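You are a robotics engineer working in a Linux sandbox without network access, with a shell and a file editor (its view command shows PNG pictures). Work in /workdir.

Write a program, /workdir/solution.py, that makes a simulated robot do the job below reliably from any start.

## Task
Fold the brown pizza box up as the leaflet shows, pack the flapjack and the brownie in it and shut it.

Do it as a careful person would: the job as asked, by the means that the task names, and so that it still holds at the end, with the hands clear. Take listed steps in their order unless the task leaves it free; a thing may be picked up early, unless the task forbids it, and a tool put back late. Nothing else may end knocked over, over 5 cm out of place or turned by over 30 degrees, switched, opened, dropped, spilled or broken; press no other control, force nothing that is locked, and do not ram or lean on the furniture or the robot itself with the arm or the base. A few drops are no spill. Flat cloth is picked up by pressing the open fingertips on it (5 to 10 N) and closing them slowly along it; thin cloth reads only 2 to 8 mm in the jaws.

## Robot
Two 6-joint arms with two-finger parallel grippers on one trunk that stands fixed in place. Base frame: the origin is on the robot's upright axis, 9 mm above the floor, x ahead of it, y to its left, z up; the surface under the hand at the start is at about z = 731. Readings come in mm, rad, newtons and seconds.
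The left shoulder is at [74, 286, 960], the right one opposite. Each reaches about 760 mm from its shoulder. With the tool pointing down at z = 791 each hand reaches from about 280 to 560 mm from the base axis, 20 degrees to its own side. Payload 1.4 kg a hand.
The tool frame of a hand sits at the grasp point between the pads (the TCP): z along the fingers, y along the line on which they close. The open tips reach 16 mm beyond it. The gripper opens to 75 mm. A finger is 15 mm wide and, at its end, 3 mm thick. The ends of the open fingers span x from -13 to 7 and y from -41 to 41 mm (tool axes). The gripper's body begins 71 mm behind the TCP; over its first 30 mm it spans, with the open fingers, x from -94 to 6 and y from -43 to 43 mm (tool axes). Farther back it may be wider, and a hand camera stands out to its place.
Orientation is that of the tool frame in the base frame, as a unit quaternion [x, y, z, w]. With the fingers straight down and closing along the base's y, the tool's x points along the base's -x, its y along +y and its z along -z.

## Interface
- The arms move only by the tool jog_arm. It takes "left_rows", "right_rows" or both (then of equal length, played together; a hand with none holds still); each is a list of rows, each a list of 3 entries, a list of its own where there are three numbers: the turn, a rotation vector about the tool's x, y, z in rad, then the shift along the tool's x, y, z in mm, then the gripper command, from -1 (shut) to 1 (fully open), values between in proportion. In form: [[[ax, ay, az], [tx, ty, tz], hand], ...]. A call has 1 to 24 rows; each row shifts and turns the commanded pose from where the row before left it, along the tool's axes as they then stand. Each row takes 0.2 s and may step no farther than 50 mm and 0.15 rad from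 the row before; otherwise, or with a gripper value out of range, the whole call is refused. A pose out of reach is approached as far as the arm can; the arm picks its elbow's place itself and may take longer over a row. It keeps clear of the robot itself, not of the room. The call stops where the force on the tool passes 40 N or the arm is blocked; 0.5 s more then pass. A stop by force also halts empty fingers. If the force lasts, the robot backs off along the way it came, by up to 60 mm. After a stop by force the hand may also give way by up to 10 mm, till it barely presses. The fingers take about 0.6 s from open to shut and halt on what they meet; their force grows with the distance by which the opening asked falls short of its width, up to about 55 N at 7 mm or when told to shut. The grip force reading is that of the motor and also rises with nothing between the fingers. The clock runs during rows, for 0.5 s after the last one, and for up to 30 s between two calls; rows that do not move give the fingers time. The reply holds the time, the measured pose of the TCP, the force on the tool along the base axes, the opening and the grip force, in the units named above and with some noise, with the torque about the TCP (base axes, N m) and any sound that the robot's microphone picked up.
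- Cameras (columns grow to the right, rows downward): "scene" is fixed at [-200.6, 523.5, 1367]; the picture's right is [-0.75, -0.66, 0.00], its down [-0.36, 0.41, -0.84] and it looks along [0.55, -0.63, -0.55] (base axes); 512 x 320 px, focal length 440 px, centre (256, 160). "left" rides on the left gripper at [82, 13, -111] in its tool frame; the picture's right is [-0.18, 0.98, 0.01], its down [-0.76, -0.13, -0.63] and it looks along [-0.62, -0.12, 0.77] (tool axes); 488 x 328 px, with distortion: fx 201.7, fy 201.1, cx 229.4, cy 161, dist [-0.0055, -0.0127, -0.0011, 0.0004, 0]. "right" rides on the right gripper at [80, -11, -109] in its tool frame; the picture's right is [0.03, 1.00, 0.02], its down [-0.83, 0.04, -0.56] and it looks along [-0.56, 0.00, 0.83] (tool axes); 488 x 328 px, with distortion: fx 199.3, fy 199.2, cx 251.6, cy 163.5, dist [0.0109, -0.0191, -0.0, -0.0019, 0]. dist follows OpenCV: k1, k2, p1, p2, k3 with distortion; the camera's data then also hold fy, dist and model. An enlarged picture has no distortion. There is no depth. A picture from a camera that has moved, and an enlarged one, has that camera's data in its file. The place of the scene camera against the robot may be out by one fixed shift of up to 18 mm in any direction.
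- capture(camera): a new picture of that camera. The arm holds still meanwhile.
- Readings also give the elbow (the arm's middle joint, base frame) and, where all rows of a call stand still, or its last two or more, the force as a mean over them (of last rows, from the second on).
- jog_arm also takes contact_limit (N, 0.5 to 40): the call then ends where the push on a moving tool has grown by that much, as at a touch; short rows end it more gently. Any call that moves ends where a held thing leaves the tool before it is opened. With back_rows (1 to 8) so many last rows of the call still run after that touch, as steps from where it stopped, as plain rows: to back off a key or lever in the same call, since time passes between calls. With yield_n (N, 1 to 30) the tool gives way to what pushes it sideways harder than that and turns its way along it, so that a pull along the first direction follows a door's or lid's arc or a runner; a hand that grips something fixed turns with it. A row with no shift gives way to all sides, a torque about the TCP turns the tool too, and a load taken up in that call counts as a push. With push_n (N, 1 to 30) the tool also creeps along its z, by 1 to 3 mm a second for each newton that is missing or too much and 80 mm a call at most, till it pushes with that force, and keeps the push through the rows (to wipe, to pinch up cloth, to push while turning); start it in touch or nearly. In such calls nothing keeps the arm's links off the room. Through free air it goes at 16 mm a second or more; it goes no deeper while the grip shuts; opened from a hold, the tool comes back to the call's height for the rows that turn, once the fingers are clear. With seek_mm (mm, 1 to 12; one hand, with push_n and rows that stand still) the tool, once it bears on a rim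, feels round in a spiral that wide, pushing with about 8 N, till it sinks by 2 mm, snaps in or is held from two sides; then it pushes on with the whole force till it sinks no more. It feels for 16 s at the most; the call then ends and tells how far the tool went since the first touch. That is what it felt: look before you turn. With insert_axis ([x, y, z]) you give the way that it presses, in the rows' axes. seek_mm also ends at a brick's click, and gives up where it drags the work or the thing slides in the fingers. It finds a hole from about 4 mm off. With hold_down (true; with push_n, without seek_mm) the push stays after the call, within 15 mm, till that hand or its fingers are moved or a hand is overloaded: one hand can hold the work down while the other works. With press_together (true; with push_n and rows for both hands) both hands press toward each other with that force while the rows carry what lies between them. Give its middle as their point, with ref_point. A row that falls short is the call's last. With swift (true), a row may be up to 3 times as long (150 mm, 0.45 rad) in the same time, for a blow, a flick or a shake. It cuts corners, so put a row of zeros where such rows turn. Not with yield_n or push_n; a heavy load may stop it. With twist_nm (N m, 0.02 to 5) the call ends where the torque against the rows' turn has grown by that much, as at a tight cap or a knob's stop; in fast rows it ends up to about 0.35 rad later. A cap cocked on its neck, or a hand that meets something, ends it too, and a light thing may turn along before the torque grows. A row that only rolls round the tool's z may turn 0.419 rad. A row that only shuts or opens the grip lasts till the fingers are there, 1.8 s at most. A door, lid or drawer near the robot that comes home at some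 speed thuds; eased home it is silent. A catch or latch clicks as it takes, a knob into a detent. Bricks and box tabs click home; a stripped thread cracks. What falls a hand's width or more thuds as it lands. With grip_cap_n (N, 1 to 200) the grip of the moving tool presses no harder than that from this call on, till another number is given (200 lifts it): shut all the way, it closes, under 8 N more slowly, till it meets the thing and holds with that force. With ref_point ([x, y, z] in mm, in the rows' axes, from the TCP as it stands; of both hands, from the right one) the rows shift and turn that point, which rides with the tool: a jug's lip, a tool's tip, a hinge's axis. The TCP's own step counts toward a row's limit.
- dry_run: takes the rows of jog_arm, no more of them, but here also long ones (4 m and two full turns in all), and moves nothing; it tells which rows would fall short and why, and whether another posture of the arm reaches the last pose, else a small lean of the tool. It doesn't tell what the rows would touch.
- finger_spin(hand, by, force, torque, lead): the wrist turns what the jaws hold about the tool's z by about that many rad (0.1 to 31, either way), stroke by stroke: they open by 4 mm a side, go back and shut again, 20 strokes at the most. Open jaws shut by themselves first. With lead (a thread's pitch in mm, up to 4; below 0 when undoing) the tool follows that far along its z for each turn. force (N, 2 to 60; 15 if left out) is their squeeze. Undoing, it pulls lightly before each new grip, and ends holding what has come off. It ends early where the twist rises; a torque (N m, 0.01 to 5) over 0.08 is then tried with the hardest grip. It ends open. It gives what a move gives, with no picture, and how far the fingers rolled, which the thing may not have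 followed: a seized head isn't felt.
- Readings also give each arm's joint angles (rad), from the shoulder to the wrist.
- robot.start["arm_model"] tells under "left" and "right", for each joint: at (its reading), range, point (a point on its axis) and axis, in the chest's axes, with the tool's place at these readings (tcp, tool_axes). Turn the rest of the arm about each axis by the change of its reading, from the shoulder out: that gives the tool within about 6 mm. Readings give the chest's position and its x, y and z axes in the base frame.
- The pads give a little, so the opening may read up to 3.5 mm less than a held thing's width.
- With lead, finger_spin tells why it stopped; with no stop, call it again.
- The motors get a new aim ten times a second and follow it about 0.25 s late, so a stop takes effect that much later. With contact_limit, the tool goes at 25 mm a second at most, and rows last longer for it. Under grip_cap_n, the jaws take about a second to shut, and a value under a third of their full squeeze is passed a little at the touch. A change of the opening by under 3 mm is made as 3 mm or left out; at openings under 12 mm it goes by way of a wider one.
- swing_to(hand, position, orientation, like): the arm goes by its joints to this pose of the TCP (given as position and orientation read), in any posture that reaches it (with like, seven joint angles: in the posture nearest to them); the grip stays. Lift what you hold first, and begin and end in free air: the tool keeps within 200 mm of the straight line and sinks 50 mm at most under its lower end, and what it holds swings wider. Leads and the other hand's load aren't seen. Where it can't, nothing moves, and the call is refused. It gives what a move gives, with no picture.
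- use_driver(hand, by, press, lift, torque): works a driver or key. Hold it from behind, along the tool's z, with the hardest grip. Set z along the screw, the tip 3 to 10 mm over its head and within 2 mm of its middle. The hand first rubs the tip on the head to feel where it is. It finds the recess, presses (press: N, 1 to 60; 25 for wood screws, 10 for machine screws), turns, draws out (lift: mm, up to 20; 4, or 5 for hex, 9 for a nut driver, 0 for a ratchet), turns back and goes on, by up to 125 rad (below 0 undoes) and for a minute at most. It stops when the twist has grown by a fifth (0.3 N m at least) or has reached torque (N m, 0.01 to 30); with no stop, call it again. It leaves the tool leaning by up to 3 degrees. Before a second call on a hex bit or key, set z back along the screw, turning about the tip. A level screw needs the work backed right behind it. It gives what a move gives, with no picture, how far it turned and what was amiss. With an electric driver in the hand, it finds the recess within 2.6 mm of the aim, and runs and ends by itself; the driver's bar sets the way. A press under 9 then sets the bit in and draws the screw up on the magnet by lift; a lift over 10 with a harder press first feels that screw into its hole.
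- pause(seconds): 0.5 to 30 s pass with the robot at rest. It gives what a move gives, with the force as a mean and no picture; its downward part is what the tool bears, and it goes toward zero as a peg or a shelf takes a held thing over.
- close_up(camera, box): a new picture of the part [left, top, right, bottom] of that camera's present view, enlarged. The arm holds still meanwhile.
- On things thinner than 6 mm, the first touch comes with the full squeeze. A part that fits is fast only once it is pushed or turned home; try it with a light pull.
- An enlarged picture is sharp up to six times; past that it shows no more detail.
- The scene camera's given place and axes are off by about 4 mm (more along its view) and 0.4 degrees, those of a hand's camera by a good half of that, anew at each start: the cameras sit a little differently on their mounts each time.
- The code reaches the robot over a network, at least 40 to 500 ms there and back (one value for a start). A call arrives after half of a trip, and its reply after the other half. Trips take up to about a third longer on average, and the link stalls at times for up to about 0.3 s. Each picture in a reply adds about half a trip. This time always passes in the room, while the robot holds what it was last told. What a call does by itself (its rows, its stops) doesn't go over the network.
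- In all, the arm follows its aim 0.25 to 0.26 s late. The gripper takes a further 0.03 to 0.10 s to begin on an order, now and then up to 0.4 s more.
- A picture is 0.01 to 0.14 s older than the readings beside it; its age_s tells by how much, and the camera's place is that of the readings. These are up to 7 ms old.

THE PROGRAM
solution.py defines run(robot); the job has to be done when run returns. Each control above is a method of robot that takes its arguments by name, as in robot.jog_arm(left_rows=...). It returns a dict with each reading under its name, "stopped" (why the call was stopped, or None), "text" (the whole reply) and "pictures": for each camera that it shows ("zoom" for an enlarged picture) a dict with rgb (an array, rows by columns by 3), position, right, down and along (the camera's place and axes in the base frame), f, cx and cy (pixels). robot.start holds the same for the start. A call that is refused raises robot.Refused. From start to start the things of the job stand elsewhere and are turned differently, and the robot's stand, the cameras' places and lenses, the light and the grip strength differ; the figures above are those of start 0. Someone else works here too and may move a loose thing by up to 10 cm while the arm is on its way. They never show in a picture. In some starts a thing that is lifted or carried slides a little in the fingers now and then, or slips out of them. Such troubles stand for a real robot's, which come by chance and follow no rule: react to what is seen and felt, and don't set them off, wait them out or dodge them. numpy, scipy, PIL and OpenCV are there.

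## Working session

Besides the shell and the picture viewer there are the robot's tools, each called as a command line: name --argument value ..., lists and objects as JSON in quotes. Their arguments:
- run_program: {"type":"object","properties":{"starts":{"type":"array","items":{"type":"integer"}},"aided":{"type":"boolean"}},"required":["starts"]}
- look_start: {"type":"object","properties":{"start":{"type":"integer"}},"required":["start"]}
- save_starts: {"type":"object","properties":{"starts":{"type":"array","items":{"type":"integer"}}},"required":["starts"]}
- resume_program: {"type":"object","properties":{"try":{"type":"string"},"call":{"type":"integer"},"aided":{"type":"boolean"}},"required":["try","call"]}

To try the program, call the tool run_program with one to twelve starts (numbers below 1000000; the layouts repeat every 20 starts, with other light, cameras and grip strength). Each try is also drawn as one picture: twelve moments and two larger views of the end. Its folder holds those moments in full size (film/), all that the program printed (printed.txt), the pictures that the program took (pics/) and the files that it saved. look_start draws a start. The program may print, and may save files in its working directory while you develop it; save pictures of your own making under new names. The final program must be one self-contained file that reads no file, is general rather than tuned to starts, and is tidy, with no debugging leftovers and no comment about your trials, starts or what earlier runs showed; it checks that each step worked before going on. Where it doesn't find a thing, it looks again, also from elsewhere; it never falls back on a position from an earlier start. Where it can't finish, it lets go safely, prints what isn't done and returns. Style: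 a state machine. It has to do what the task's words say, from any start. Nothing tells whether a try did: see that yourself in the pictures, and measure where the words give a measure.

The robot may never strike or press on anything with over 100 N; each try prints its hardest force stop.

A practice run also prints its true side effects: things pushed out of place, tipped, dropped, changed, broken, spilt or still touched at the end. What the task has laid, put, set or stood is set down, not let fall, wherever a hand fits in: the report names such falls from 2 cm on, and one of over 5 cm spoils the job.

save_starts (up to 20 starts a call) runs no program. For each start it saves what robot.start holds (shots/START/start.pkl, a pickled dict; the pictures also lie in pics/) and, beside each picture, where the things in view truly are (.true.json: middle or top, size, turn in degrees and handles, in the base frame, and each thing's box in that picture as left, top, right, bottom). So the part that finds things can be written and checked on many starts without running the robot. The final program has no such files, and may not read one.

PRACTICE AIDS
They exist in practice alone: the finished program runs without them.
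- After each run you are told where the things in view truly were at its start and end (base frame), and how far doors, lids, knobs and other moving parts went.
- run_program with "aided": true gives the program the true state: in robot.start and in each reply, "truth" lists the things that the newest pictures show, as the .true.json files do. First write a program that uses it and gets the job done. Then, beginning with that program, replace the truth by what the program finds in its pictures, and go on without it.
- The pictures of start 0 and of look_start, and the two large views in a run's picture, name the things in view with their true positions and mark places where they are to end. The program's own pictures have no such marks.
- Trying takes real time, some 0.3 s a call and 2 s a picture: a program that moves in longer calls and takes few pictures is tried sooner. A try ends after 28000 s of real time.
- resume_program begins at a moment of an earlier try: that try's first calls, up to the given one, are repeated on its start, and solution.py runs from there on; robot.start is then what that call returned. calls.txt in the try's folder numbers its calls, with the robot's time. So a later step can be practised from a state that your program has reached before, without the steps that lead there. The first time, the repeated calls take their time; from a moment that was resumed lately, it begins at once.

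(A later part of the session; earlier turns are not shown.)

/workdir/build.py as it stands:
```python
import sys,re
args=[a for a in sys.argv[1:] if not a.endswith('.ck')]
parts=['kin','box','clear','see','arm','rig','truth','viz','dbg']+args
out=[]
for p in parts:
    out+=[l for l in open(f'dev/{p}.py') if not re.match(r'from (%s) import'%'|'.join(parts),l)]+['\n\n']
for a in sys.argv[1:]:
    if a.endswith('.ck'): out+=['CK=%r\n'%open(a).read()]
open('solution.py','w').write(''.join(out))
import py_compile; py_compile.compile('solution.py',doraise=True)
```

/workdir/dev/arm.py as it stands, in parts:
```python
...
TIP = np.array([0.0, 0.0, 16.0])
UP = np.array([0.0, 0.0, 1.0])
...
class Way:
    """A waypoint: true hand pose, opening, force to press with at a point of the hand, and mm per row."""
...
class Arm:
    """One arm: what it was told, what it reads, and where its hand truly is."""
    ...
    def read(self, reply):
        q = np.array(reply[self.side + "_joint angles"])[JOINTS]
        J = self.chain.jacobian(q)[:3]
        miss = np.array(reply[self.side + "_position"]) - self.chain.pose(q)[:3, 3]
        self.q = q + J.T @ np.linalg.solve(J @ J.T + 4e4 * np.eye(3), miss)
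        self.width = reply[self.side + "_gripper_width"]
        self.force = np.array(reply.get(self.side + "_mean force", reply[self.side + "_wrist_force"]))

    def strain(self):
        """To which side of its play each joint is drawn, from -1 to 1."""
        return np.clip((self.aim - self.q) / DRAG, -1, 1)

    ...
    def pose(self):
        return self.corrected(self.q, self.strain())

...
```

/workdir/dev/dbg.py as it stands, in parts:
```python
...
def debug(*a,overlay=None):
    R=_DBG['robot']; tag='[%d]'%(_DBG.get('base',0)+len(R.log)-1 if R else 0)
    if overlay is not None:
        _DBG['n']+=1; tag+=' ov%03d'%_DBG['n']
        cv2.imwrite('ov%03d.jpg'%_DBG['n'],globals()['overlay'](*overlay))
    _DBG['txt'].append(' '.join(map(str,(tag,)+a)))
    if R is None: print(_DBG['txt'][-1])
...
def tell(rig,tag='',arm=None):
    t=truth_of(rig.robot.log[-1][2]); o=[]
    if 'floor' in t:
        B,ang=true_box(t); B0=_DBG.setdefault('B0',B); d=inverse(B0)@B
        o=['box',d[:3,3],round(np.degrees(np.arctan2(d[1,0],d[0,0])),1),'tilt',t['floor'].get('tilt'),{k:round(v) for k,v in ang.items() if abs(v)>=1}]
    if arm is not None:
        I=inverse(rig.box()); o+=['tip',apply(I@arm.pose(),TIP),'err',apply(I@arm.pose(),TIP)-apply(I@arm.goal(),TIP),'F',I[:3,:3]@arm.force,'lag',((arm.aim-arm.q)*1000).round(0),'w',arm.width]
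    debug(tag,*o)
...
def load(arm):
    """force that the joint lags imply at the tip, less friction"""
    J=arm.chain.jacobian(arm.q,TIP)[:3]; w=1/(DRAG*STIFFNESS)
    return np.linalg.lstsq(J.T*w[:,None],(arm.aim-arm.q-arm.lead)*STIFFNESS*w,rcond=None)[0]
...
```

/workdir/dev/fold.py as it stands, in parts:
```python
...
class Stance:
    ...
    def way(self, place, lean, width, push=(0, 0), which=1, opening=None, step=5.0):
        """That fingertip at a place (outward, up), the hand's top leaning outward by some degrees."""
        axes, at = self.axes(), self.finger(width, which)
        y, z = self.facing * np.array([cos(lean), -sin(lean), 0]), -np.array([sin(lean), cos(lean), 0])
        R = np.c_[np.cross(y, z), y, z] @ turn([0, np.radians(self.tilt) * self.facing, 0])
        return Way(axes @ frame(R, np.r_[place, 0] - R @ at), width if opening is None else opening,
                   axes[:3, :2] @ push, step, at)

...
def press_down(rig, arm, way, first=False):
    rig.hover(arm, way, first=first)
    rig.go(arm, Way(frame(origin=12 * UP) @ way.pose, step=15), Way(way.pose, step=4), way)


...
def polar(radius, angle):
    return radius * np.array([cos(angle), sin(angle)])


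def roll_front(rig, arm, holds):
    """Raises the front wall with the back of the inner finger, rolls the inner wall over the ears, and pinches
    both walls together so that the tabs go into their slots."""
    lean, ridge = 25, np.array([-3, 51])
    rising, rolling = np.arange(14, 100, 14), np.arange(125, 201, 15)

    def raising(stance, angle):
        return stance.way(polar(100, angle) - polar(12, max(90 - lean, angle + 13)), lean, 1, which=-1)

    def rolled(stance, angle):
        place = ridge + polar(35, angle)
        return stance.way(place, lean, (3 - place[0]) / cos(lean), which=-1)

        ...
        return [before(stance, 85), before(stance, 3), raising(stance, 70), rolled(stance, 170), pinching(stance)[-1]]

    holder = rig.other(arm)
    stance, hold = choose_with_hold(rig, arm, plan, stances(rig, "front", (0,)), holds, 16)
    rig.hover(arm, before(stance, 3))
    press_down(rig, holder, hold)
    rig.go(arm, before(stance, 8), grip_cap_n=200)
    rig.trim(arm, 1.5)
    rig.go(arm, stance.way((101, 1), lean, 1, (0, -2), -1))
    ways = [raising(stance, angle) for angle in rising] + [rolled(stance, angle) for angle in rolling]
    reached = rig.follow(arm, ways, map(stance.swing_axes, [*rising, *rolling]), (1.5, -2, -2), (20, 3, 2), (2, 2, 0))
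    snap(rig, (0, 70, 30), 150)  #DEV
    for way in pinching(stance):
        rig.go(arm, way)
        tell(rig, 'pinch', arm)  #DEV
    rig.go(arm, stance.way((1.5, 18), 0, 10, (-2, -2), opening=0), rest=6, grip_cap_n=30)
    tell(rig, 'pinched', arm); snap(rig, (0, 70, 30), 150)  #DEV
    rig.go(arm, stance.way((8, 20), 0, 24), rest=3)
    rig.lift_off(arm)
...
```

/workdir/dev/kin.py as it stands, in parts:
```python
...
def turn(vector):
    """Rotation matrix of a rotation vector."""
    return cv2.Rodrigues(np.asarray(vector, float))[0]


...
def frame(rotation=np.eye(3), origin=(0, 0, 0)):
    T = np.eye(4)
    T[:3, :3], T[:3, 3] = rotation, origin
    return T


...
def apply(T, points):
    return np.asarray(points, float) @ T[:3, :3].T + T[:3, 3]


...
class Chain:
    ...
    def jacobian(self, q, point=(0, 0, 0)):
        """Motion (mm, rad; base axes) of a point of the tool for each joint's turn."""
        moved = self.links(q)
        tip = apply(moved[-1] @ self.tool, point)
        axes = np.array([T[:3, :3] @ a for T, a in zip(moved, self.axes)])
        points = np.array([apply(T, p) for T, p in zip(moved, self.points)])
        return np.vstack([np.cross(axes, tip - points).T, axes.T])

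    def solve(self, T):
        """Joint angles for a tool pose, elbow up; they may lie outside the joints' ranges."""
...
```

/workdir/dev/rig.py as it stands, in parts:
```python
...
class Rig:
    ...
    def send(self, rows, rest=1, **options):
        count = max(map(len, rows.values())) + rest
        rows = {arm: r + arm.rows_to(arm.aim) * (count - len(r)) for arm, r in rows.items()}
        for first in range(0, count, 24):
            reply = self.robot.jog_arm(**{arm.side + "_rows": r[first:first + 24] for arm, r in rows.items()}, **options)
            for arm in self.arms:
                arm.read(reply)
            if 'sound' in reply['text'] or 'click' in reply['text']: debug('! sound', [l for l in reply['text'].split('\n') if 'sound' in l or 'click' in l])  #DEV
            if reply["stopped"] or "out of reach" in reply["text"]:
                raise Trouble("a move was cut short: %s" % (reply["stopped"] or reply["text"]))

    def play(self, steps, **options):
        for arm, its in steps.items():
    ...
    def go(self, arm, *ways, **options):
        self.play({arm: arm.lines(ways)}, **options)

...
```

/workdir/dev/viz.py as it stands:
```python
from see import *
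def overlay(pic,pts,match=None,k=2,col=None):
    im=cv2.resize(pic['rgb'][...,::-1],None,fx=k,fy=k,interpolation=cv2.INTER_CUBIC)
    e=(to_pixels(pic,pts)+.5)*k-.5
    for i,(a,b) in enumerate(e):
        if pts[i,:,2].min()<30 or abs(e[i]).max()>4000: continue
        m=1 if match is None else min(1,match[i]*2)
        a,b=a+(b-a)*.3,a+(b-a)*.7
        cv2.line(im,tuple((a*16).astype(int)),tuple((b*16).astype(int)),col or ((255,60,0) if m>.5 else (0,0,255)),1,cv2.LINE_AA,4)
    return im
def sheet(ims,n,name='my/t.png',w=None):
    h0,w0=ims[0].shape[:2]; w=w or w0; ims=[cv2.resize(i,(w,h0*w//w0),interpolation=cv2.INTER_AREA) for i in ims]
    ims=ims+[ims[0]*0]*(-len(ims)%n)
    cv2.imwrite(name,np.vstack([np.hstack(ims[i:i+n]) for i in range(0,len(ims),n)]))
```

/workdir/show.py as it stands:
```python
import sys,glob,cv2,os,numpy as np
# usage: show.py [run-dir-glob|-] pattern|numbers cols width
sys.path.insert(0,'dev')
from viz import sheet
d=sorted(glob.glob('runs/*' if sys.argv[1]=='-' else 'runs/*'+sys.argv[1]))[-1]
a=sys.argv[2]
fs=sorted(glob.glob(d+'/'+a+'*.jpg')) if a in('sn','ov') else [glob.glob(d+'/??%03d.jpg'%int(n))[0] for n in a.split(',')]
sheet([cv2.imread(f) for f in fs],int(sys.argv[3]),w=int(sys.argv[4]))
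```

```bash
cd /workdir && cat > d.sh <<'E'
#!/bin/bash
# debug lines of the last run
d=${2:-$(ls -d runs/*|tail -1)}
grep -v " look \|lens${1:+\|$1}" $d/debug.txt | tr -s ' ' | sed "s/'//g; s/front ear/fe/g; s/back ear/be/g" | cut -c1-240
E
chmod +x d.sh; ./d.sh; python3 - <<'E'
import pickle
L=pickle.load(open('/workdir/runs/029_start9/log.pkl','rb'))
for i,(n,k,r) in enumerate(L):
    print(i,n,{a:len(b) if isinstance(b,list) else b for a,b in k.items()},r.get('left_wrist_force'),r.get('right_wrist_force'),r.get('left_position'),r.get('stopped'))
print(L[-2][2]['text'])
E
```

```text
[109] sn001 box [32.4 2.9 0.6] 2.5 tilt 0 {side-: 76, side+: 75, be+: -1, fe+: -1}
[109] box [32.4 2.9 0.6] 2.5 tilt 0 {side-: 76, side+: 75, be+: -1, fe+: -1}
[109] ! choose right ((0, -30), -90, 0, 1) 1.8
[113] box [-2.7 12.1 0.7] 5.6 tilt 0 {side-: 76, side+: 75, be+: -1, fe+: -1}
[114] ! choose right ((180, 0), ((0, 55), 40, 0, 1)) 0.9 17 24
[117] ! a move was cut short: stopped in row 11 (left hand): the force on the tool passed its limit at 40 N (the readings are from after the stop); the commanded pose is now the measured one
[118] sn002 box [-2.6 12.2 0.2] 5.5 tilt 0 {be+: -1, side+: 75, fe+: -1, side-: 76}
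0 start {} [6.6, 0.3, 3.2] [-1.5, -0.2, -3.4] [344.4, 328.4, 1006.1] None
1 close_up {'camera': 'scene', 'box': 4} None None None None
2 jog_arm {'right_rows': 13} [7.1, -0.7, 3.1] [-5.7, -3.0, 0.4] [344.4, 328.4, 1006.1] None
3 jog_arm {'right_rows': 10} [6.2, -0.1, 2.2] [-2.5, -1.5, 15.1] [344.4, 328.4, 1006.1] None
4 jog_arm {'right_rows': 11} [6.6, -0.3, 2.7] [5.1, -2.1, 9.0] [344.4, 328.4, 1006.2] None
5 jog_arm {'right_rows': 9} [6.8, 0.2, 3.6] [0.7, 0.9, -3.4] [344.4, 328.4, 1006.2] None
6 jog_arm {'left_rows': 3} [6.3, 0.6, 3.5] [0.9, 1.8, -3.2] [344.3, 328.4, 1006.1] None
7 jog_arm {'right_rows': 22} [6.5, 0.1, 2.5] [-10.6, 0.6, -0.1] [344.3, 328.4, 1006.1] None
8 jog_arm {'left_rows': 19} [-8.7, 10.4, -2.1] [-11.2, 0.7, -0.6] [370.2, -102.8, 846.7] None
9 jog_arm {'left_rows': 11} [0.1, 0.8, 1.8] [-1.1, -0.5, 0.4] [366.6, -99.4, 763.6] stopped in row 11 (left hand): the force on the tool passed its limit at 40 N (the readings are from after the stop); the commanded pose is now the measured one
10 close_up {'camera': 'scene', 'box': 4} None None None None
time_s: 285.6
left_position: [366.6, -99.4, 763.6]
left_orientation: [-0.339, 0.941, -0.004, 0.001]
left_wrist_force: [0.1, 0.8, 1.8]
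left_torque: [-0.1, -0.14, 0.07]
left_gripper_width: 49.8
left_gripper_force: 0.1
left_joint angles: [0.827, 1.131, 0.0, 0.956, 1.045, 1.569, 1.52]
left_elbow: [235.0, 109.0, 1073.1]
right_position: [479.7, -277.4, 843.5]
right_orientation: [0.072, 0.997, -0.004, -0.003]
right_wrist_force: [-1.1, -0.5, 0.4]
right_torque: [0.0, -0.01, -0.04]
right_gripper_width: 0.0
right_gripper_force: 0.1
right_joint angles: [0.038, 0.848, 0.0, 1.166, 1.134, 1.58, 0.182]
right_elbow: [277.9, -291.8, 1134.0]
left joints allow a turn about the tool's z of: [0.873, -0.524]
chest position: [-0.2, -0.1, 960.1]
chest axes: [[1.0, 0.0, 0.0001], [0.0, 1.0, 0.0], [-0.0001, 0.0, 1.0]]
stops so far: 1, the hardest at 40 N
stopped in row 11 (left hand): the force on the tool passed its limit at 40 N (the readings are from after the stop); the commanded pose is now the measured one
```

View /workdir/runs/029_start9/sn002.jpg

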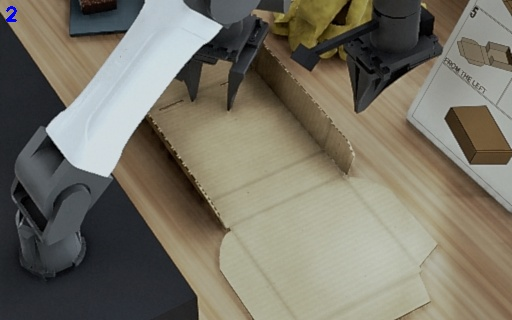

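```bash
cd /workdir && python3 - <<'E'
p='/workdir/dev/rig.py'; s=open(p).read()
s=s.replace('''            if reply["stopped"] or "out of reach" in reply["text"]:
''','''            if reply["stopped"] or "out of reach" in reply["text"]:
                for arm in self.arms:
                    arm.let_be()
''')
open(p,'w').write(s)
p='/workdir/dev/arm.py'; s=open(p).read()
s=s.replace('''    def strain(self):''','''    def let_be(self):
        """Takes the place that the arm has got to as the one that it was told."""
        self.aim, self.wanted, self.push, self.lead = self.q.copy(), self.q.copy(), np.zeros(6), np.zeros(6)

    def strain(self):''')
open(p,'w').write(s)
p='/workdir/dev/fold.py'; s=open(p).read()
s=s.replace("""    rig.go(arm, Way(frame(origin=12 * UP) @ way.pose, step=15), Way(way.pose, step=4), way)""",
"""    rig.go(arm, Way(frame(origin=12 * UP) @ way.pose, step=15), Way(way.pose, step=4),
           Way(way.pose, push=-4 * UP, step=2), Way(way.pose, push=way.push[:3], step=8))""")
open(p,'w').write(s)
E
python3 build.py fold e9 runs/028_start9/s_near.ck && python3 mock.py 9 | tail -1
```

```text
9 ok 164.4 s
```

resume_program --try "028_start9" --call 108 --aided true

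```text
start 9: the program ran to its end; ended at 508 s after 95 calls; force stops 0; side effects: none; picture: runs/030_start9/film.png
truly, at the start (base frame, mm): brown pizza box middle [367.0, -165.0, 742.0], turned 173.0 degrees; flapjack middle [423.0, 169.0, 761.0], turned 75.0 degrees; brown pizza box inside top [367.0, -167.0, 744.0], turned 173.0 degrees; brownie middle [338.0, 215.0, 761.0], turned -106.0 degrees; brown pizza box right side middle [257.0, -151.0, 742.0], turned to 0.0 degrees (shut 90.0, open 0.0); brown pizza box right front ear middle [272.0, -35.0, 742.0], turned to -0.0 degrees (shut 90.0, open 0.0); brown pizza box front wall middle [382.0, -50.0, 742.0], turned to -0.0 degrees (shut 90.0, open 0.0); brown pizza box right back ear middle [243.0, -265.0, 742.0], turned to 0.0 degrees (shut 90.0, open 0.0); brown pizza box back wall middle [353.0, -280.0, 742.0], turned to -0.0 degrees (shut 90.0, open 0.0); brown pizza box wall top middle [385.0, -23.0, 742.0], turned to -0.0 degrees (shut 90.0, open 0.0); brown pizza box inner wall middle [388.0, 4.0, 742.0], turned to 0.0 degrees (shut 90.0, open 0.0); brown pizza box left side middle [477.0, -179.0, 742.0], turned to 0.0 degrees (shut 90.0, open 0.0); brown pizza box left front ear middle [492.0, -62.0, 742.0], turned to -0.0 degrees (shut 90.0, open 0.0); brown pizza box left back ear middle [462.0, -293.0, 742.0], turned to 0.0 degrees (shut 90.0, open 0.0); brown pizza box right lid wing middle [239.0, -380.0, 742.0], turned to 0.0 degrees (shut 90.0, open 0.0); brown pizza box lid middle [339.0, -389.0, 742.0], turned to 0.0 degrees (shut 90.0, open 0.0)
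truly, at the end (base frame, mm): brown pizza box middle [366.0, -158.0, 743.0], turned 178.0 degrees; flapjack middle [423.0, 169.0, 761.0], turned 75.0 degrees; brown pizza box inside top [366.0, -160.0, 744.0], turned 178.0 degrees; brownie middle [338.0, 215.0, 761.0], turned -106.0 degrees; brown pizza box front wall middle [369.0, -43.0, 750.0], turned to 16.9 degrees (shut 90.0, open 0.0); brown pizza box right front ear middle [300.0, -63.0, 776.0], turned to 79.8 degrees (shut 90.0, open 0.0); brown pizza box wall top middle [370.0, -17.0, 758.0], turned to 13.5 degrees (shut 90.0, open 0.0); brown pizza box left front ear middle [438.0, -61.0, 774.0], turned to 69.1 degrees (shut 90.0, open 0.0); brown pizza box inner wall middle [371.0, 3.0, 776.0], turned to 11.7 degrees (shut 90.0, open 0.0); brown pizza box left back ear middle [433.0, -252.0, 774.0], turned to 80.7 degrees (shut 90.0, open 0.0); brown pizza box right back ear middle [292.0, -251.0, 775.0], turned to 75.2 degrees (shut 90.0, open 0.0); brown pizza box back wall middle [363.0, -274.0, 742.0], turned to -0.0 degrees (shut 90.0, open 0.0); brown pizza box right side middle [271.0, -155.0, 765.0], turned to 67.5 degrees (shut 90.0, open 0.0); brown pizza box left side middle [461.0, -160.0, 765.0], turned to 69.8 degrees (shut 90.0, open 0.0); brown pizza box lid middle [360.0, -384.0, 742.0], turned to 0.0 degrees (shut 90.0, open 0.0); brown pizza box right lid wing middle [259.0, -385.0, 743.0], turned to 0.0 degrees (shut 90.0, open 0.0)
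truly, parts that move: brown pizza box right side turns from 90 (shut) to 0 (open) degrees: 0 at the start, 0 to 75.8 on the way, 67.5 at the end; brown pizza box right front ear turns from 90 (shut) to 0 (open) degrees: -0 at the start, -0.8 to 140.4 on the way, 79.8 at the end; brown pizza box front wall turns from 90 (shut) to 0 (open) degrees: -0 at the start, -0 to 27.4 on the way, 16.9 at the end; brown pizza box right back ear turns from 90 (shut) to 0 (open) degrees: 0 at the start, -0.8 to 139.6 on the way, 75.2 at the end; brown pizza box back wall turns from 90 (shut) to 0 (open) degrees: -0 at the start, -0 to -0 on the way, -0 at the end; brown pizza box wall top turns from 90 (shut) to 0 (open) degrees: -0 at the start, -0 to 34.6 on the way, 13.5 at the end; brown pizza box inner wall turns from 90 (shut) to 0 (open) degrees: 0 at the start, 0 to 29.5 on the way, 11.7 at the end; brown pizza box left side turns from 90 (shut) to 0 (open) degrees: 0 at the start, 0 to 79.7 on the way, 69.8 at the end
```

```bash
cd /workdir && ./d.sh choose
```

```text
[109] sn001 box [32.4 2.9 0.6] 2.5 tilt 0 {side-: 76, side+: 75, be+: -1, fe+: -1}
[109] box [32.4 2.9 0.6] 2.5 tilt 0 {side-: 76, side+: 75, be+: -1, fe+: -1}
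[113] box [-3.8 12.1 0.7] 5.8 tilt 0 {side-: 76, side+: 75, be+: -1, fe+: -1}
[121] ear be+ 164 70 g0.1
[124] box [-3.8 12.1 0.6] 5.8 tilt 0 {be+: 90, side+: 66, side-: 76, fe+: -1}
[131] ear be- 140 68 g0.1
[134] box [-3.8 11.9 0.7] 5.9 tilt 0 {be-: 76, side-: 68, fe+: -1, side+: 66, be+: 90}
[142] ear fe+ 145 66 g0.2
[145] box [-3.7 12.3 0.7] 5.9 tilt 0 {fe+: 80, be-: 76, be+: 81, side+: 66, side-: 68}
[154] ear fe- 140 68 g0.1
[157] box [-3.7 12.1 0.7] 5.9 tilt 0 {fe-: 80, be-: 75, be+: 81, side-: 68, side+: 66, fe+: 80}
[158] sn002 box [-3.7 12.1 0.7] 5.9 tilt 0 {fe-: 80, be-: 75, be+: 81, side-: 68, side+: 66, fe+: 80}
[158] checkpoint s_ears call 158
[168] pry inner 68.2
[170] box [-2.5 6.7 0.8] 5.4 tilt 0 {inner: 7, fe-: 80, fe+: 81, side-: 68, side+: 71, be+: 81, be-: 75}
[171] sn003 box [-2.5 6.7 0.8] 5.4 tilt 0 {inner: 7, fe-: 80, fe+: 81, side-: 68, side+: 71, be+: 81, be-: 75}
[171] checkpoint s_pryfront call 171
[180] follow 0 [2. 2. 0.] [7. 5.8 2.1] 1 2 10 71 68 80 80 g0.1
[181] follow 0 [3.1 3. 0.2] [4.5 5.6 2. ] 1 2 11 71 68 80 80 g0.1
[182] follow 1 [3.8 3. 0.4] [2.5 4.6 1.9] 8 11 22 71 68 80 80 g0.0
[183] follow 2 [4.2 3. 0.5] [-0.6 -2. 1.8] 11 31 30 71 68 80 80 g0.1
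[184] follow 3 [4.1 2.3 0.7] [-3. -4.9 -0.9] 27 35 29 71 68 80 80 g0.0
[185] follow 4 [3.8 0.5 0.6] [-19.4 3.7 -4.5] 17 14 12 71 68 80 80 g0.0
[186] follow 5 [1.8 1.4 0.2] [-5.6 0.4 -1.7] 17 14 12 71 68 80 80 g0.3
[187] follow 6 [1.5 1.5 0. ] [-1.2 -3.7 1.4] 17 14 12 71 68 80 80 g0.1
[188] follow 7 [1.5 1. 0.2] [-1.7 -6.9 2.8] 17 14 12 71 68 80 80 g0.1
[189] follow 8 [1.5 0.4 0.4] [ -2.9 -10.2 1.9] 17 14 12 71 68 80 80 g0.1
[190] follow 9 [ 1.5 -0.5 0.6] [-3.4 -6. -0.5] 17 14 12 71 68 80 80 g0.1
[191] follow 10 [ 1.5 -1. 0.6] [-2.3 -1.8 -1.3] 17 14 12 71 68 80 80 g0.1
[192] follow 11 [ 1.5 -1.2 0.4] [-2.6 -0.1 -1.1] 17 14 12 71 68 80 80 g0.1
[193] follow 12 [ 1.5 -1.2 0.3] [-4.6 -1. 0.6] 17 14 12 71 68 80 80 g0.1
[194] sn004 box [-1.9 6.9 0.3] 5.5 tilt 0 {front: 17, top: 14, fe+: 80, fe-: 80, inner: 12, be+: 81, be-: 75, side-: 68, side+: 71}
[195] pinch box [-2. 6.9 0.4] 5.5 tilt 0 {front: 17, top: 14, fe-: 80, inner: 12, fe+: 80, be+: 81, be-: 75, side-: 68, side+: 71} tip [-4. 87.9 13. ] err [ -4. 11.3 -18.7] F [-8. 7.2 2. ] lag [ 6. 34. -31. 33. 15. 12.] w 35.6
[196] pinch box [-2. 6.9 0.3] 5.5 tilt 0 {front: 17, fe+: 92, top: 14, fe-: 80, be+: 81, be-: 75, inner: 12, side-: 68, side+: 71} tip [ 0.1 66.8 11.5] err [ 0.1 -13.2 -10.8] F [-8.9 10.2 1.3] lag [ 5. 24. -17. 11. 13. 19.] w 28.0
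[197] pinch box [-1.9 6.9 0.3] 5.5 tilt 0 {front: 17, fe+: 98, fe-: 80, top: 14, be+: 81, be-: 75, inner: 12, side-: 68, side+: 70} tip [ 3.4 58.9 20.3] err [ 3.3 -25.6 2.2] F [-11. 12.4 0.7] lag [ 7. 35. -34. 22. 18. 18.] w 18.2
[198] pinched box [-1.9 6.9 0.3] 5.5 tilt 0 {front: 17, fe+: 80, top: 14, fe-: 80, be+: 81, be-: 75, inner: 12, side-: 68, side+: 70} tip [ 6.5 72.9 13. ] err [ 6.5 -15. -5. ] F [ 6.6 -7.5 -1.1] lag [ -3. -22. 18. 8. 14. -10.] w 0.8
[199] sn005 box [-1.9 6.9 0.3] 5.5 tilt 0 {front: 17, fe+: 80, top: 14, fe-: 80, be+: 81, be-: 75, inner: 12, side-: 68, side+: 70}
[202] box [-1.9 6.9 0.6] 5.5 tilt 0 {front: 17, fe-: 80, top: 14, fe+: 69, inner: 12, be+: 81, be-: 75, side-: 68, side+: 70}
[203] sn006 box [-1.9 6.9 0.6] 5.5 tilt 0 {front: 17, fe-: 80, top: 14, fe+: 69, inner: 12, be+: 81, be-: 75, side-: 68, side+: 70}
[203] checkpoint s_front call 203
```

```bash
cd /workdir && python3 - <<'E'
p='/workdir/dev/fold.py'; s=open(p).read()
s=s.replace("lean, ridge = 25,","lean, ridge = 33,").replace("np.arange(14, 100, 14)","np.arange(18, 100, 16)")
s=s.replace("polar(100, angle) - polar(12, max(90 - lean, angle + 13))","polar(51, angle) - polar(12, max(90 - lean, angle)) + (3, 0)")
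s=s.replace("rig.go(arm, stance.way((101, 1), lean, 1, (0, -2), -1))","rig.go(arm, stance.way((101, 1), lean, 1, (0, -2), -1), stance.way((90, 3), lean, 1, which=-1),\n           stance.way((62, 7), lean, 1, (-2, 0), -1))\n    tell(rig, 'under', arm)  #DEV")
s=s.replace("(1.5, -2, -2), (20, 3, 2), (2, 2, 0))","(2, -2, -2), (20, 4, 2), (4, 3, 0))")
open(p,'w').write(s)
E
python3 build.py fold e9 runs/030_start9/s_pryfront.ck && python3 mock.py 9 | tail -3
```

```text
close: hands 36 trunk 143 margin 0.11 ['try: STEPS[i](rig)']
close: hands 39 trunk 143 margin 0.11 ['try: STEPS[i](rig)']
9 ok 36.800000000000004 s
```

resume_program --try "030_start9" --call 171 --aided true

```text
start 9: the program ran to its end; ended at 524 s after 44 calls; force stops 0; side effects: bake box inner is still touched; picture: runs/031_start9/film.png
truly, at the start (base frame, mm): brown pizza box middle [367.0, -165.0, 742.0], turned 173.0 degrees; flapjack middle [423.0, 169.0, 761.0], turned 75.0 degrees; brown pizza box inside top [367.0, -167.0, 744.0], turned 173.0 degrees; brownie middle [338.0, 215.0, 761.0], turned -106.0 degrees; brown pizza box right side middle [257.0, -151.0, 742.0], turned to 0.0 degrees (shut 90.0, open 0.0); brown pizza box right front ear middle [272.0, -35.0, 742.0], turned to -0.0 degrees (shut 90.0, open 0.0); brown pizza box front wall middle [382.0, -50.0, 742.0], turned to -0.0 degrees (shut 90.0, open 0.0); brown pizza box right back ear middle [243.0, -265.0, 742.0], turned to 0.0 degrees (shut 90.0, open 0.0); brown pizza box back wall middle [353.0, -280.0, 742.0], turned to -0.0 degrees (shut 90.0, open 0.0); brown pizza box wall top middle [385.0, -23.0, 742.0], turned to -0.0 degrees (shut 90.0, open 0.0); brown pizza box inner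 wall middle [388.0, 4.0, 742.0], turned to 0.0 degrees (shut 90.0, open 0.0); brown pizza box left side middle [477.0, -179.0, 742.0], turned to 0.0 degrees (shut 90.0, open 0.0); brown pizza box left front ear middle [492.0, -62.0, 742.0], turned to -0.0 degrees (shut 90.0, open 0.0); brown pizza box left back ear middle [462.0, -293.0, 742.0], turned to 0.0 degrees (shut 90.0, open 0.0); brown pizza box right lid wing middle [239.0, -380.0, 742.0], turned to 0.0 degrees (shut 90.0, open 0.0); brown pizza box lid middle [339.0, -389.0, 742.0], turned to 0.0 degrees (shut 90.0, open 0.0)
truly, at the end (base frame, mm): brown pizza box middle [373.0, -194.0, 743.0], turned 180.0 degrees; flapjack middle [423.0, 169.0, 761.0], turned 75.0 degrees; brown pizza box inside top [373.0, -196.0, 744.0], turned 180.0 degrees; brownie middle [338.0, 215.0, 761.0], turned -106.0 degrees; brown pizza box inner wall middle [374.0, -85.0, 818.0], turned to 15.9 degrees (shut 90.0, open 0.0); brown pizza box wall top middle [374.0, -85.0, 791.0], turned to 7.9 degrees (shut 90.0, open 0.0); brown pizza box front wall middle [374.0, -94.0, 765.0], turned to 69.2 degrees (shut 90.0, open 0.0); brown pizza box right front ear middle [303.0, -100.0, 776.0], turned to 79.9 degrees (shut 90.0, open 0.0); brown pizza box left front ear middle [443.0, -102.0, 776.0], turned to 80.5 degrees (shut 90.0, open 0.0); brown pizza box right back ear middle [300.0, -289.0, 775.0], turned to 74.9 degrees (shut 90.0, open 0.0); brown pizza box left back ear middle [444.0, -287.0, 775.0], turned to 80.7 degrees (shut 90.0, open 0.0); brown pizza box back wall middle [372.0, -310.0, 743.0], turned to -0.0 degrees (shut 90.0, open 0.0); brown pizza box right side middle [276.0, -193.0, 765.0], turned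 to 65.8 degrees (shut 90.0, open 0.0); brown pizza box left side middle [469.0, -195.0, 765.0], turned to 66.3 degrees (shut 90.0, open 0.0); brown pizza box lid middle [371.0, -420.0, 742.0], turned to 0.0 degrees (shut 90.0, open 0.0); brown pizza box right lid wing middle [270.0, -423.0, 743.0], turned to 0.0 degrees (shut 90.0, open 0.0)
truly, parts that move: brown pizza box right side turns from 90 (shut) to 0 (open) degrees: 0 at the start, 0 to 75.8 on the way, 65.8 at the end; brown pizza box right front ear turns from 90 (shut) to 0 (open) degrees: -0 at the start, -0.8 to 140.4 on the way, 79.9 at the end; brown pizza box front wall turns from 90 (shut) to 0 (open) degrees: -0 at the start, -0 to 98.6 on the way, 69.2 at the end; brown pizza box right back ear turns from 90 (shut) to 0 (open) degrees: 0 at the start, -0.8 to 139.6 on the way, 74.9 at the end; brown pizza box back wall turns from 90 (shut) to 0 (open) degrees: -0 at the start, -0 to -0 on the way, -0 at the end; brown pizza box wall top turns from 90 (shut) to 0 (open) degrees: -0 at the start, -0.7 to 15.4 on the way, 7.9 at the end; brown pizza box inner wall turns from 90 (shut) to 0 (open) degrees: 0 at the start, 0 to 25.3 on the way, 15.9 at the end; brown pizza box left side turns from 90 (shut) to 0 (open) degrees: 0 at the start, 0 to 79.7 on the way, 66.3 at the end
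```

```bash
cd /workdir && ./d.sh; python3 show.py - sn 2 512
```

```text
[172] sn001 box [-2.5 6.7 0.8] 5.4 tilt 0 {inner: 7, fe-: 80, fe+: 81, side-: 68, side+: 71, be+: 81, be-: 75}
[172] box [-2.5 6.7 0.8] 5.4 tilt 0 {inner: 7, fe-: 80, fe+: 81, side-: 68, side+: 71, be+: 81, be-: 75}
[172] ! choose left ((front, 0, 0, 1, 0), ((0, -50), -65, 0, 1)) 0.2 5 30
[183] under box [-2.1 6.3 0.4] 5.4 tilt 0 {inner: 6, be+: 81, be-: 75, side-: 68, side+: 71, fe+: 80, fe-: 80} tip [ -2.4 188.8 0.1] err [-2.4 34.9 -6.7] F [-7.3 16.1 8.3] lag [ 55. 34. -38. -103. -80. 64.] w 0.0
[184] follow 0 [4. 3. 0.] [19.7 45.9 2.2] 0 -0 7 71 68 80 80 g0.1
[185] follow 0 [6.9 4. 0.2] [15.7 34.4 1.1] 0 -1 7 71 68 80 80 g0.1
[186] follow 0 [9.1 4. 0.3] [10.4 29.1 -0.6] -0 1 10 71 68 80 80 g0.1
[187] follow 0 [10.5 4. 0.2] [10.1 28.7 -0.8] -0 1 10 71 68 80 80 g0.1
[188] follow 0 [11.9 4. 0.2] [ 9.5 28.1 -0.8] -0 1 10 71 68 80 80 g0.2
[189] follow 0 [13.2 4. 0.1] [-0.9 19.8 -1.5] -0 4 16 71 68 80 80 g0.1
[190] follow 1 [13. 4. -0.] [-76.9 -11.7 -7.2] 66 15 25 71 68 80 80 g0.0
[191] follow 2 [ 5.9 -1.1 -0.8] [-43.7 6.8 -1.2] 58 11 20 71 68 80 80 g0.1
[192] follow 3 [ 2. 1.5 -0.9] [-14. 13. 0.] 48 9 18 71 68 80 80 g0.0
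[193] follow 4 [ 2. 4. -0.9] [ 4.3 -11.3 9.8] 45 9 18 71 68 80 80 g0.1
[194] follow 5 [2.5 1.8 0. ] [ 2.4 -7.6 7.2] 51 9 18 71 68 80 80 g0.1
[195] follow 6 [3. 0.8 0.7] [ -4.9 -35.7 6. ] 67 7 15 71 68 80 80 g0.0
[196] follow 7 [ 2. -2. 1.3] [ -7.7 -20.6 2.2] 81 7 15 71 68 86 86 g0.1
[197] follow 8 [ 2. -2. 1.5] [-1.9 -5.7 -8. ] 90 7 15 71 68 92 93 g0.1
[198] follow 9 [ 2. -2. 0.7] [ 4.5 -0.1 -7.5] 94 10 16 71 68 102 100 g0.0
[199] follow 10 [ 2.7 -2. 0. ] [12. 1.9 -8. ] 97 14 20 71 68 112 107 g0.1
[200] follow 10 [ 4. -1.6 -0.7] [11.6 2.2 -7.8] 97 14 20 70 68 112 108 g0.0
[201] follow 10 [ 5.2 -1.2 -1.5] [10.8 2.3 -7.5] 97 14 20 69 68 113 109 g0.0
[202] follow 10 [ 6.4 -0.8 -2. ] [ 9.3 2.1 -7.1] 98 15 21 68 67 113 111 g0.1
[203] follow 10 [ 7.4 -0.4 -2. ] [ 7.5 1.4 -6.1] 98 15 21 67 66 116 114 g0.0
[204] follow 10 [ 8.2 -0.1 -2. ] [ 7.1 1.1 -5.8] 99 15 21 67 66 116 114 g0.1
[205] follow 11 [ 9. 0.1 -2. ] [-22.2 -10.6 6. ] 74 7 15 66 66 82 82 g0.0
[206] sn002 box [ 8.2 -21.7 0.4] 6.8 tilt 0 {front: 74, top: 7, inner: 15, fe-: 82, fe+: 82, be-: 75, be+: 81, side-: 66, side+: 66}
[207] pinch box [ 8.2 -21.5 0.5] 6.9 tilt 0 {front: 80, top: 8, inner: 15, fe-: 85, be-: 75, fe+: 85, be+: 81, side-: 66, side+: 66} tip [-6.2 94.9 9.4] err [ -6.2 18.3 -22.3] F [-8.3 8.7 0.3] lag [ 9. 24. -25. 6. 5. 9.] w 36.8
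[208] pinch box [ 8.2 -21.5 0.4] 6.9 tilt 0 {front: 97, top: 8, inner: 15, fe-: 108, fe+: 108, be-: 75, be+: 81, side-: 66, side+: 66} tip [-3.9 78.7 12.5] err [-3.9 -1.4 -9.8] F [-9.7 11.7 2.8] lag [ 15. 28. -23. -28. 10. 22.] w 27.2
[209] pinch box [ 8.2 -21.4 0.3] 6.9 tilt 0 {front: 97, top: 8, inner: 15, fe-: 107, fe+: 107, be-: 75, be+: 81, side-: 66, side+: 66} tip [-2.8 76.4 14.4] err [-2.8 -8.1 -3.7] F [-10.7 13.6 0.5] lag [ 15. 17. -23. -43. -2. 16.] w 17.6
[210] pinched box [ 8.2 -21.4 0.4] 6.9 tilt 0 {front: 89, top: 11, inner: 20, fe-: 94, fe+: 93, be-: 75, be+: 81, side-: 66, side+: 66} tip [-0.2 77.4 9.1] err [ -0.2 -10.5 -9. ] F [ 5.4 -6.4 -0.5] lag [ -4. -24. 4. -3. 16. -13.] w 0.0
[211] sn003 box [ 8.2 -21.4 0.4] 6.9 tilt 0 {front: 89, top: 11, inner: 20, fe-: 94, fe+: 93, be-: 75, be+: 81, side-: 66, side+: 66}
[214] box [ 9.2 -28.3 0.5] 6.6 tilt 0 {inner: 16, top: 8, front: 69, fe-: 80, fe+: 80, be-: 75, be+: 81, side-: 66, side+: 66}
[215] sn004 box [ 9.2 -28.3 0.5] 6.6 tilt 0 {inner: 16, top: 8, front: 69, fe-: 80, fe+: 80, be-: 75, be+: 81, side-: 66, side+: 66}
[215] checkpoint s_front call 215
```

```bash
cd /workdir; cat dev/lags.py; cat > dev/fric.py <<'E'
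import sys,pickle,glob; sys.path.insert(0,'dev')
from arm import *
np.set_printoptions(precision=1,suppress=True,linewidth=200)
def chainlog(parts):
    out=[]
    for d,n in parts:
        L=pickle.load(open(f'runs/{d}/log.pkl','rb'))
        out+=(L if not out else L[1:]); out=out[:n+1]
    return out
def samples(L):
    S=[]
    for side in ('left','right'):
        a=Arm(side,L[0][2]); T=a.chain.pose(a.aim)
        for i,(n,k,r) in enumerate(L):
            if n=='swing_to' and k['hand']==side: T=frame(Rotation.from_quat(k['orientation']).as_matrix(),k['position'])
            if n!='jog_arm': continue
            q0=a.q.copy(); a.read(r)
            if side+'_rows' not in k: continue
            Q=[a.chain.solve(T)]
            for sp,sh,g in k[side+'_rows']:
                T=T@frame(turn(sp),sh); Q.append(a.chain.solve(T))
            Q=np.array(Q); z=apply(a.chain.pose(a.q),TIP)[2]
            up=Q[-1]-Q.min(0); dn=Q.max(0)-Q[-1]
            d=np.where((dn<1e-4)&(a.q-q0>.02),1,np.where((up<1e-4)&(a.q-q0<-.02),-1,0))
            still=np.abs(Q[-1]-Q[-2]).max()<1e-6
            if z>800 and still: S.append((side,i,a.q.copy(),Q[-1]-a.q,d,-a.chain.jacobian(a.q,(-44,0,-90))[2],Q[-2]-Q[-3]))
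    return S
if __name__=='__main__':
  for parts in ([('019_start9',29),('028_start9',108),('030_start9',999)],[('015_start2',999)],[('007_start6',999)]):
    S=samples(chainlog(parts)); print(parts[0])
    for side in ('left','right'):
      for j in range(6):
        o=[]
        for d in (1,-1):
            X=np.array([(s[5][j],s[3][j]*1e3) for s in S if s[0]==side and s[4][j]==d and abs(s[3]).max()<.1])
            if len(X)<3: continue
            if j in(1,2,3,4):
                c=np.polyfit(X[:,0],X[:,1],1); o.append('d%+d n%d lev %.0f..%.0f lag=%.1f%+.3f*lev sd %.1f'%(d,len(X),X[:,0].min(),X[:,0].max(),c[1],c[0],(X[:,1]-np.polyval(c,X[:,0])).std()))
            else: o.append('d%+d n%d lag %.1f sd %.1f'%(d,len(X),X[:,1].mean(),X[:,1].std()))
        print(side,j+1,' | '.join(o))
E
python3 dev/fric.py
```

```text
import pickle,sys,runpy; sys.path.insert(0,'dev')
from kin import *
np.set_printoptions(precision=2,suppress=True,linewidth=200)
g=runpy.run_path('solution.py')['main'].__globals__; rig=g['restore'](); rig=getattr(rig,'rig',rig)
A=getattr(rig,sys.argv[2]); T=A.chain.pose(A.aim); base=g['_DBG']['base']; s=A.side
for i,(n,k,p) in enumerate(pickle.load(open(sys.argv[1]+'/log.pkl','rb')),base):
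    for a,t,_ in k.get(s+'_rows',[]): T=T@frame(turn(a),t)
    if n=='swing_to' and k['hand']==s: T=frame(Rotation.from_quat(k['orientation']).as_matrix(),k['position'])
    if str(i) in sys.argv[3:]:
        q=np.array(p[s+'_joint angles'])[JOINTS]; print(i,q,((A.chain.solve(T)-q)*1000).round(),p[s+'_wrist_force'],p[s+'_torque'],p[s+'_gripper_force'],p[s+'_gripper_width'])
('019_start9', 29)
left 1 d+1 n14 lag 6.7 sd 3.3 | d-1 n7 lag -5.3 sd 2.9
left 2 d+1 n13 lev 397..519 lag=33.4-0.025*lev sd 10.0 | d-1 n14 lev 296..515 lag=-0.5-0.067*lev sd 4.4
left 3 d+1 n8 lev 236..272 lag=-7.8+0.077*lev sd 4.6 | d-1 n19 lev 250..300 lag=-36.7+0.080*lev sd 18.6
left 4 d+1 n17 lev -1..48 lag=11.4-0.126*lev sd 14.9 | d-1 n8 lev 14..46 lag=-10.1-0.023*lev sd 7.1
left 5 d+1 n6 lev -3..26 lag=14.2+0.045*lev sd 2.1 | d-1 n7 lev 8..29 lag=-9.1-0.411*lev sd 3.8
left 6 d+1 n13 lag 15.8 sd 3.9 | d-1 n8 lag -14.4 sd 2.7
right 1 d+1 n12 lag 9.8 sd 3.1 | d-1 n10 lag -6.0 sd 2.9
right 2 d+1 n12 lev 287..449 lag=14.2+0.018*lev sd 1.7 | d-1 n22 lev 173..413 lag=-5.3-0.062*lev sd 4.1
right 3 d+1 n10 lev 201..242 lag=18.6-0.017*lev sd 3.1 | d-1 n24 lev 167..271 lag=-15.0+0.003*lev sd 3.2
right 4 d+1 n23 lev -56..52 lag=11.4+0.021*lev sd 3.0 | d-1 n11 lev -11..33 lag=-16.3+0.048*lev sd 2.5
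right 5 d+1 n8 lev -20..9 lag=14.9-0.256*lev sd 2.9 | d-1 n4 lev -0..14 lag=-15.7+0.099*lev sd 2.3
right 6 d+1 n11 lag 16.6 sd 3.9 | d-1 n12 lag -13.3 sd 2.1
('015_start2', 999)
left 1 d+1 n4 lag 5.9 sd 1.3
left 2 d+1 n3 lev 437..465 lag=-61.3+0.194*lev sd 0.0
left 3 
left 4 d-1 n3 lev 20..43 lag=-6.9-0.251*lev sd 1.6
left 5 d-1 n3 lev 6..21 lag=-9.8-0.270*lev sd 1.7
left 6 d+1 n3 lag 11.9 sd 1.4
right 1 d+1 n4 lag 14.6 sd 9.3 | d-1 n3 lag 4.4 sd 15.9
right 2 d+1 n4 lev 296..355 lag=12.8+0.021*lev sd 1.9 | d-1 n3 lev 224..292 lag=-34.7+0.033*lev sd 2.3
right 3 d+1 n3 lev 205..238 lag=65.3-0.219*lev sd 4.8 | d-1 n4 lev 204..270 lag=33.1-0.224*lev sd 6.5
right 4 d-1 n5 lev -20..39 lag=-10.4-0.185*lev sd 2.1
right 5 d+1 n3 lev -26..-5 lag=7.3-0.774*lev sd 0.7
right 6 d+1 n3 lag 13.6 sd 2.2 | d-1 n4 lag -19.3 sd 6.6
('007_start6', 999)
left 1 
left 2 
left 3 
left 4 
left 5 
left 6 
right 1 
right 2 
right 3 
right 4 
right 5 
right 6 
```

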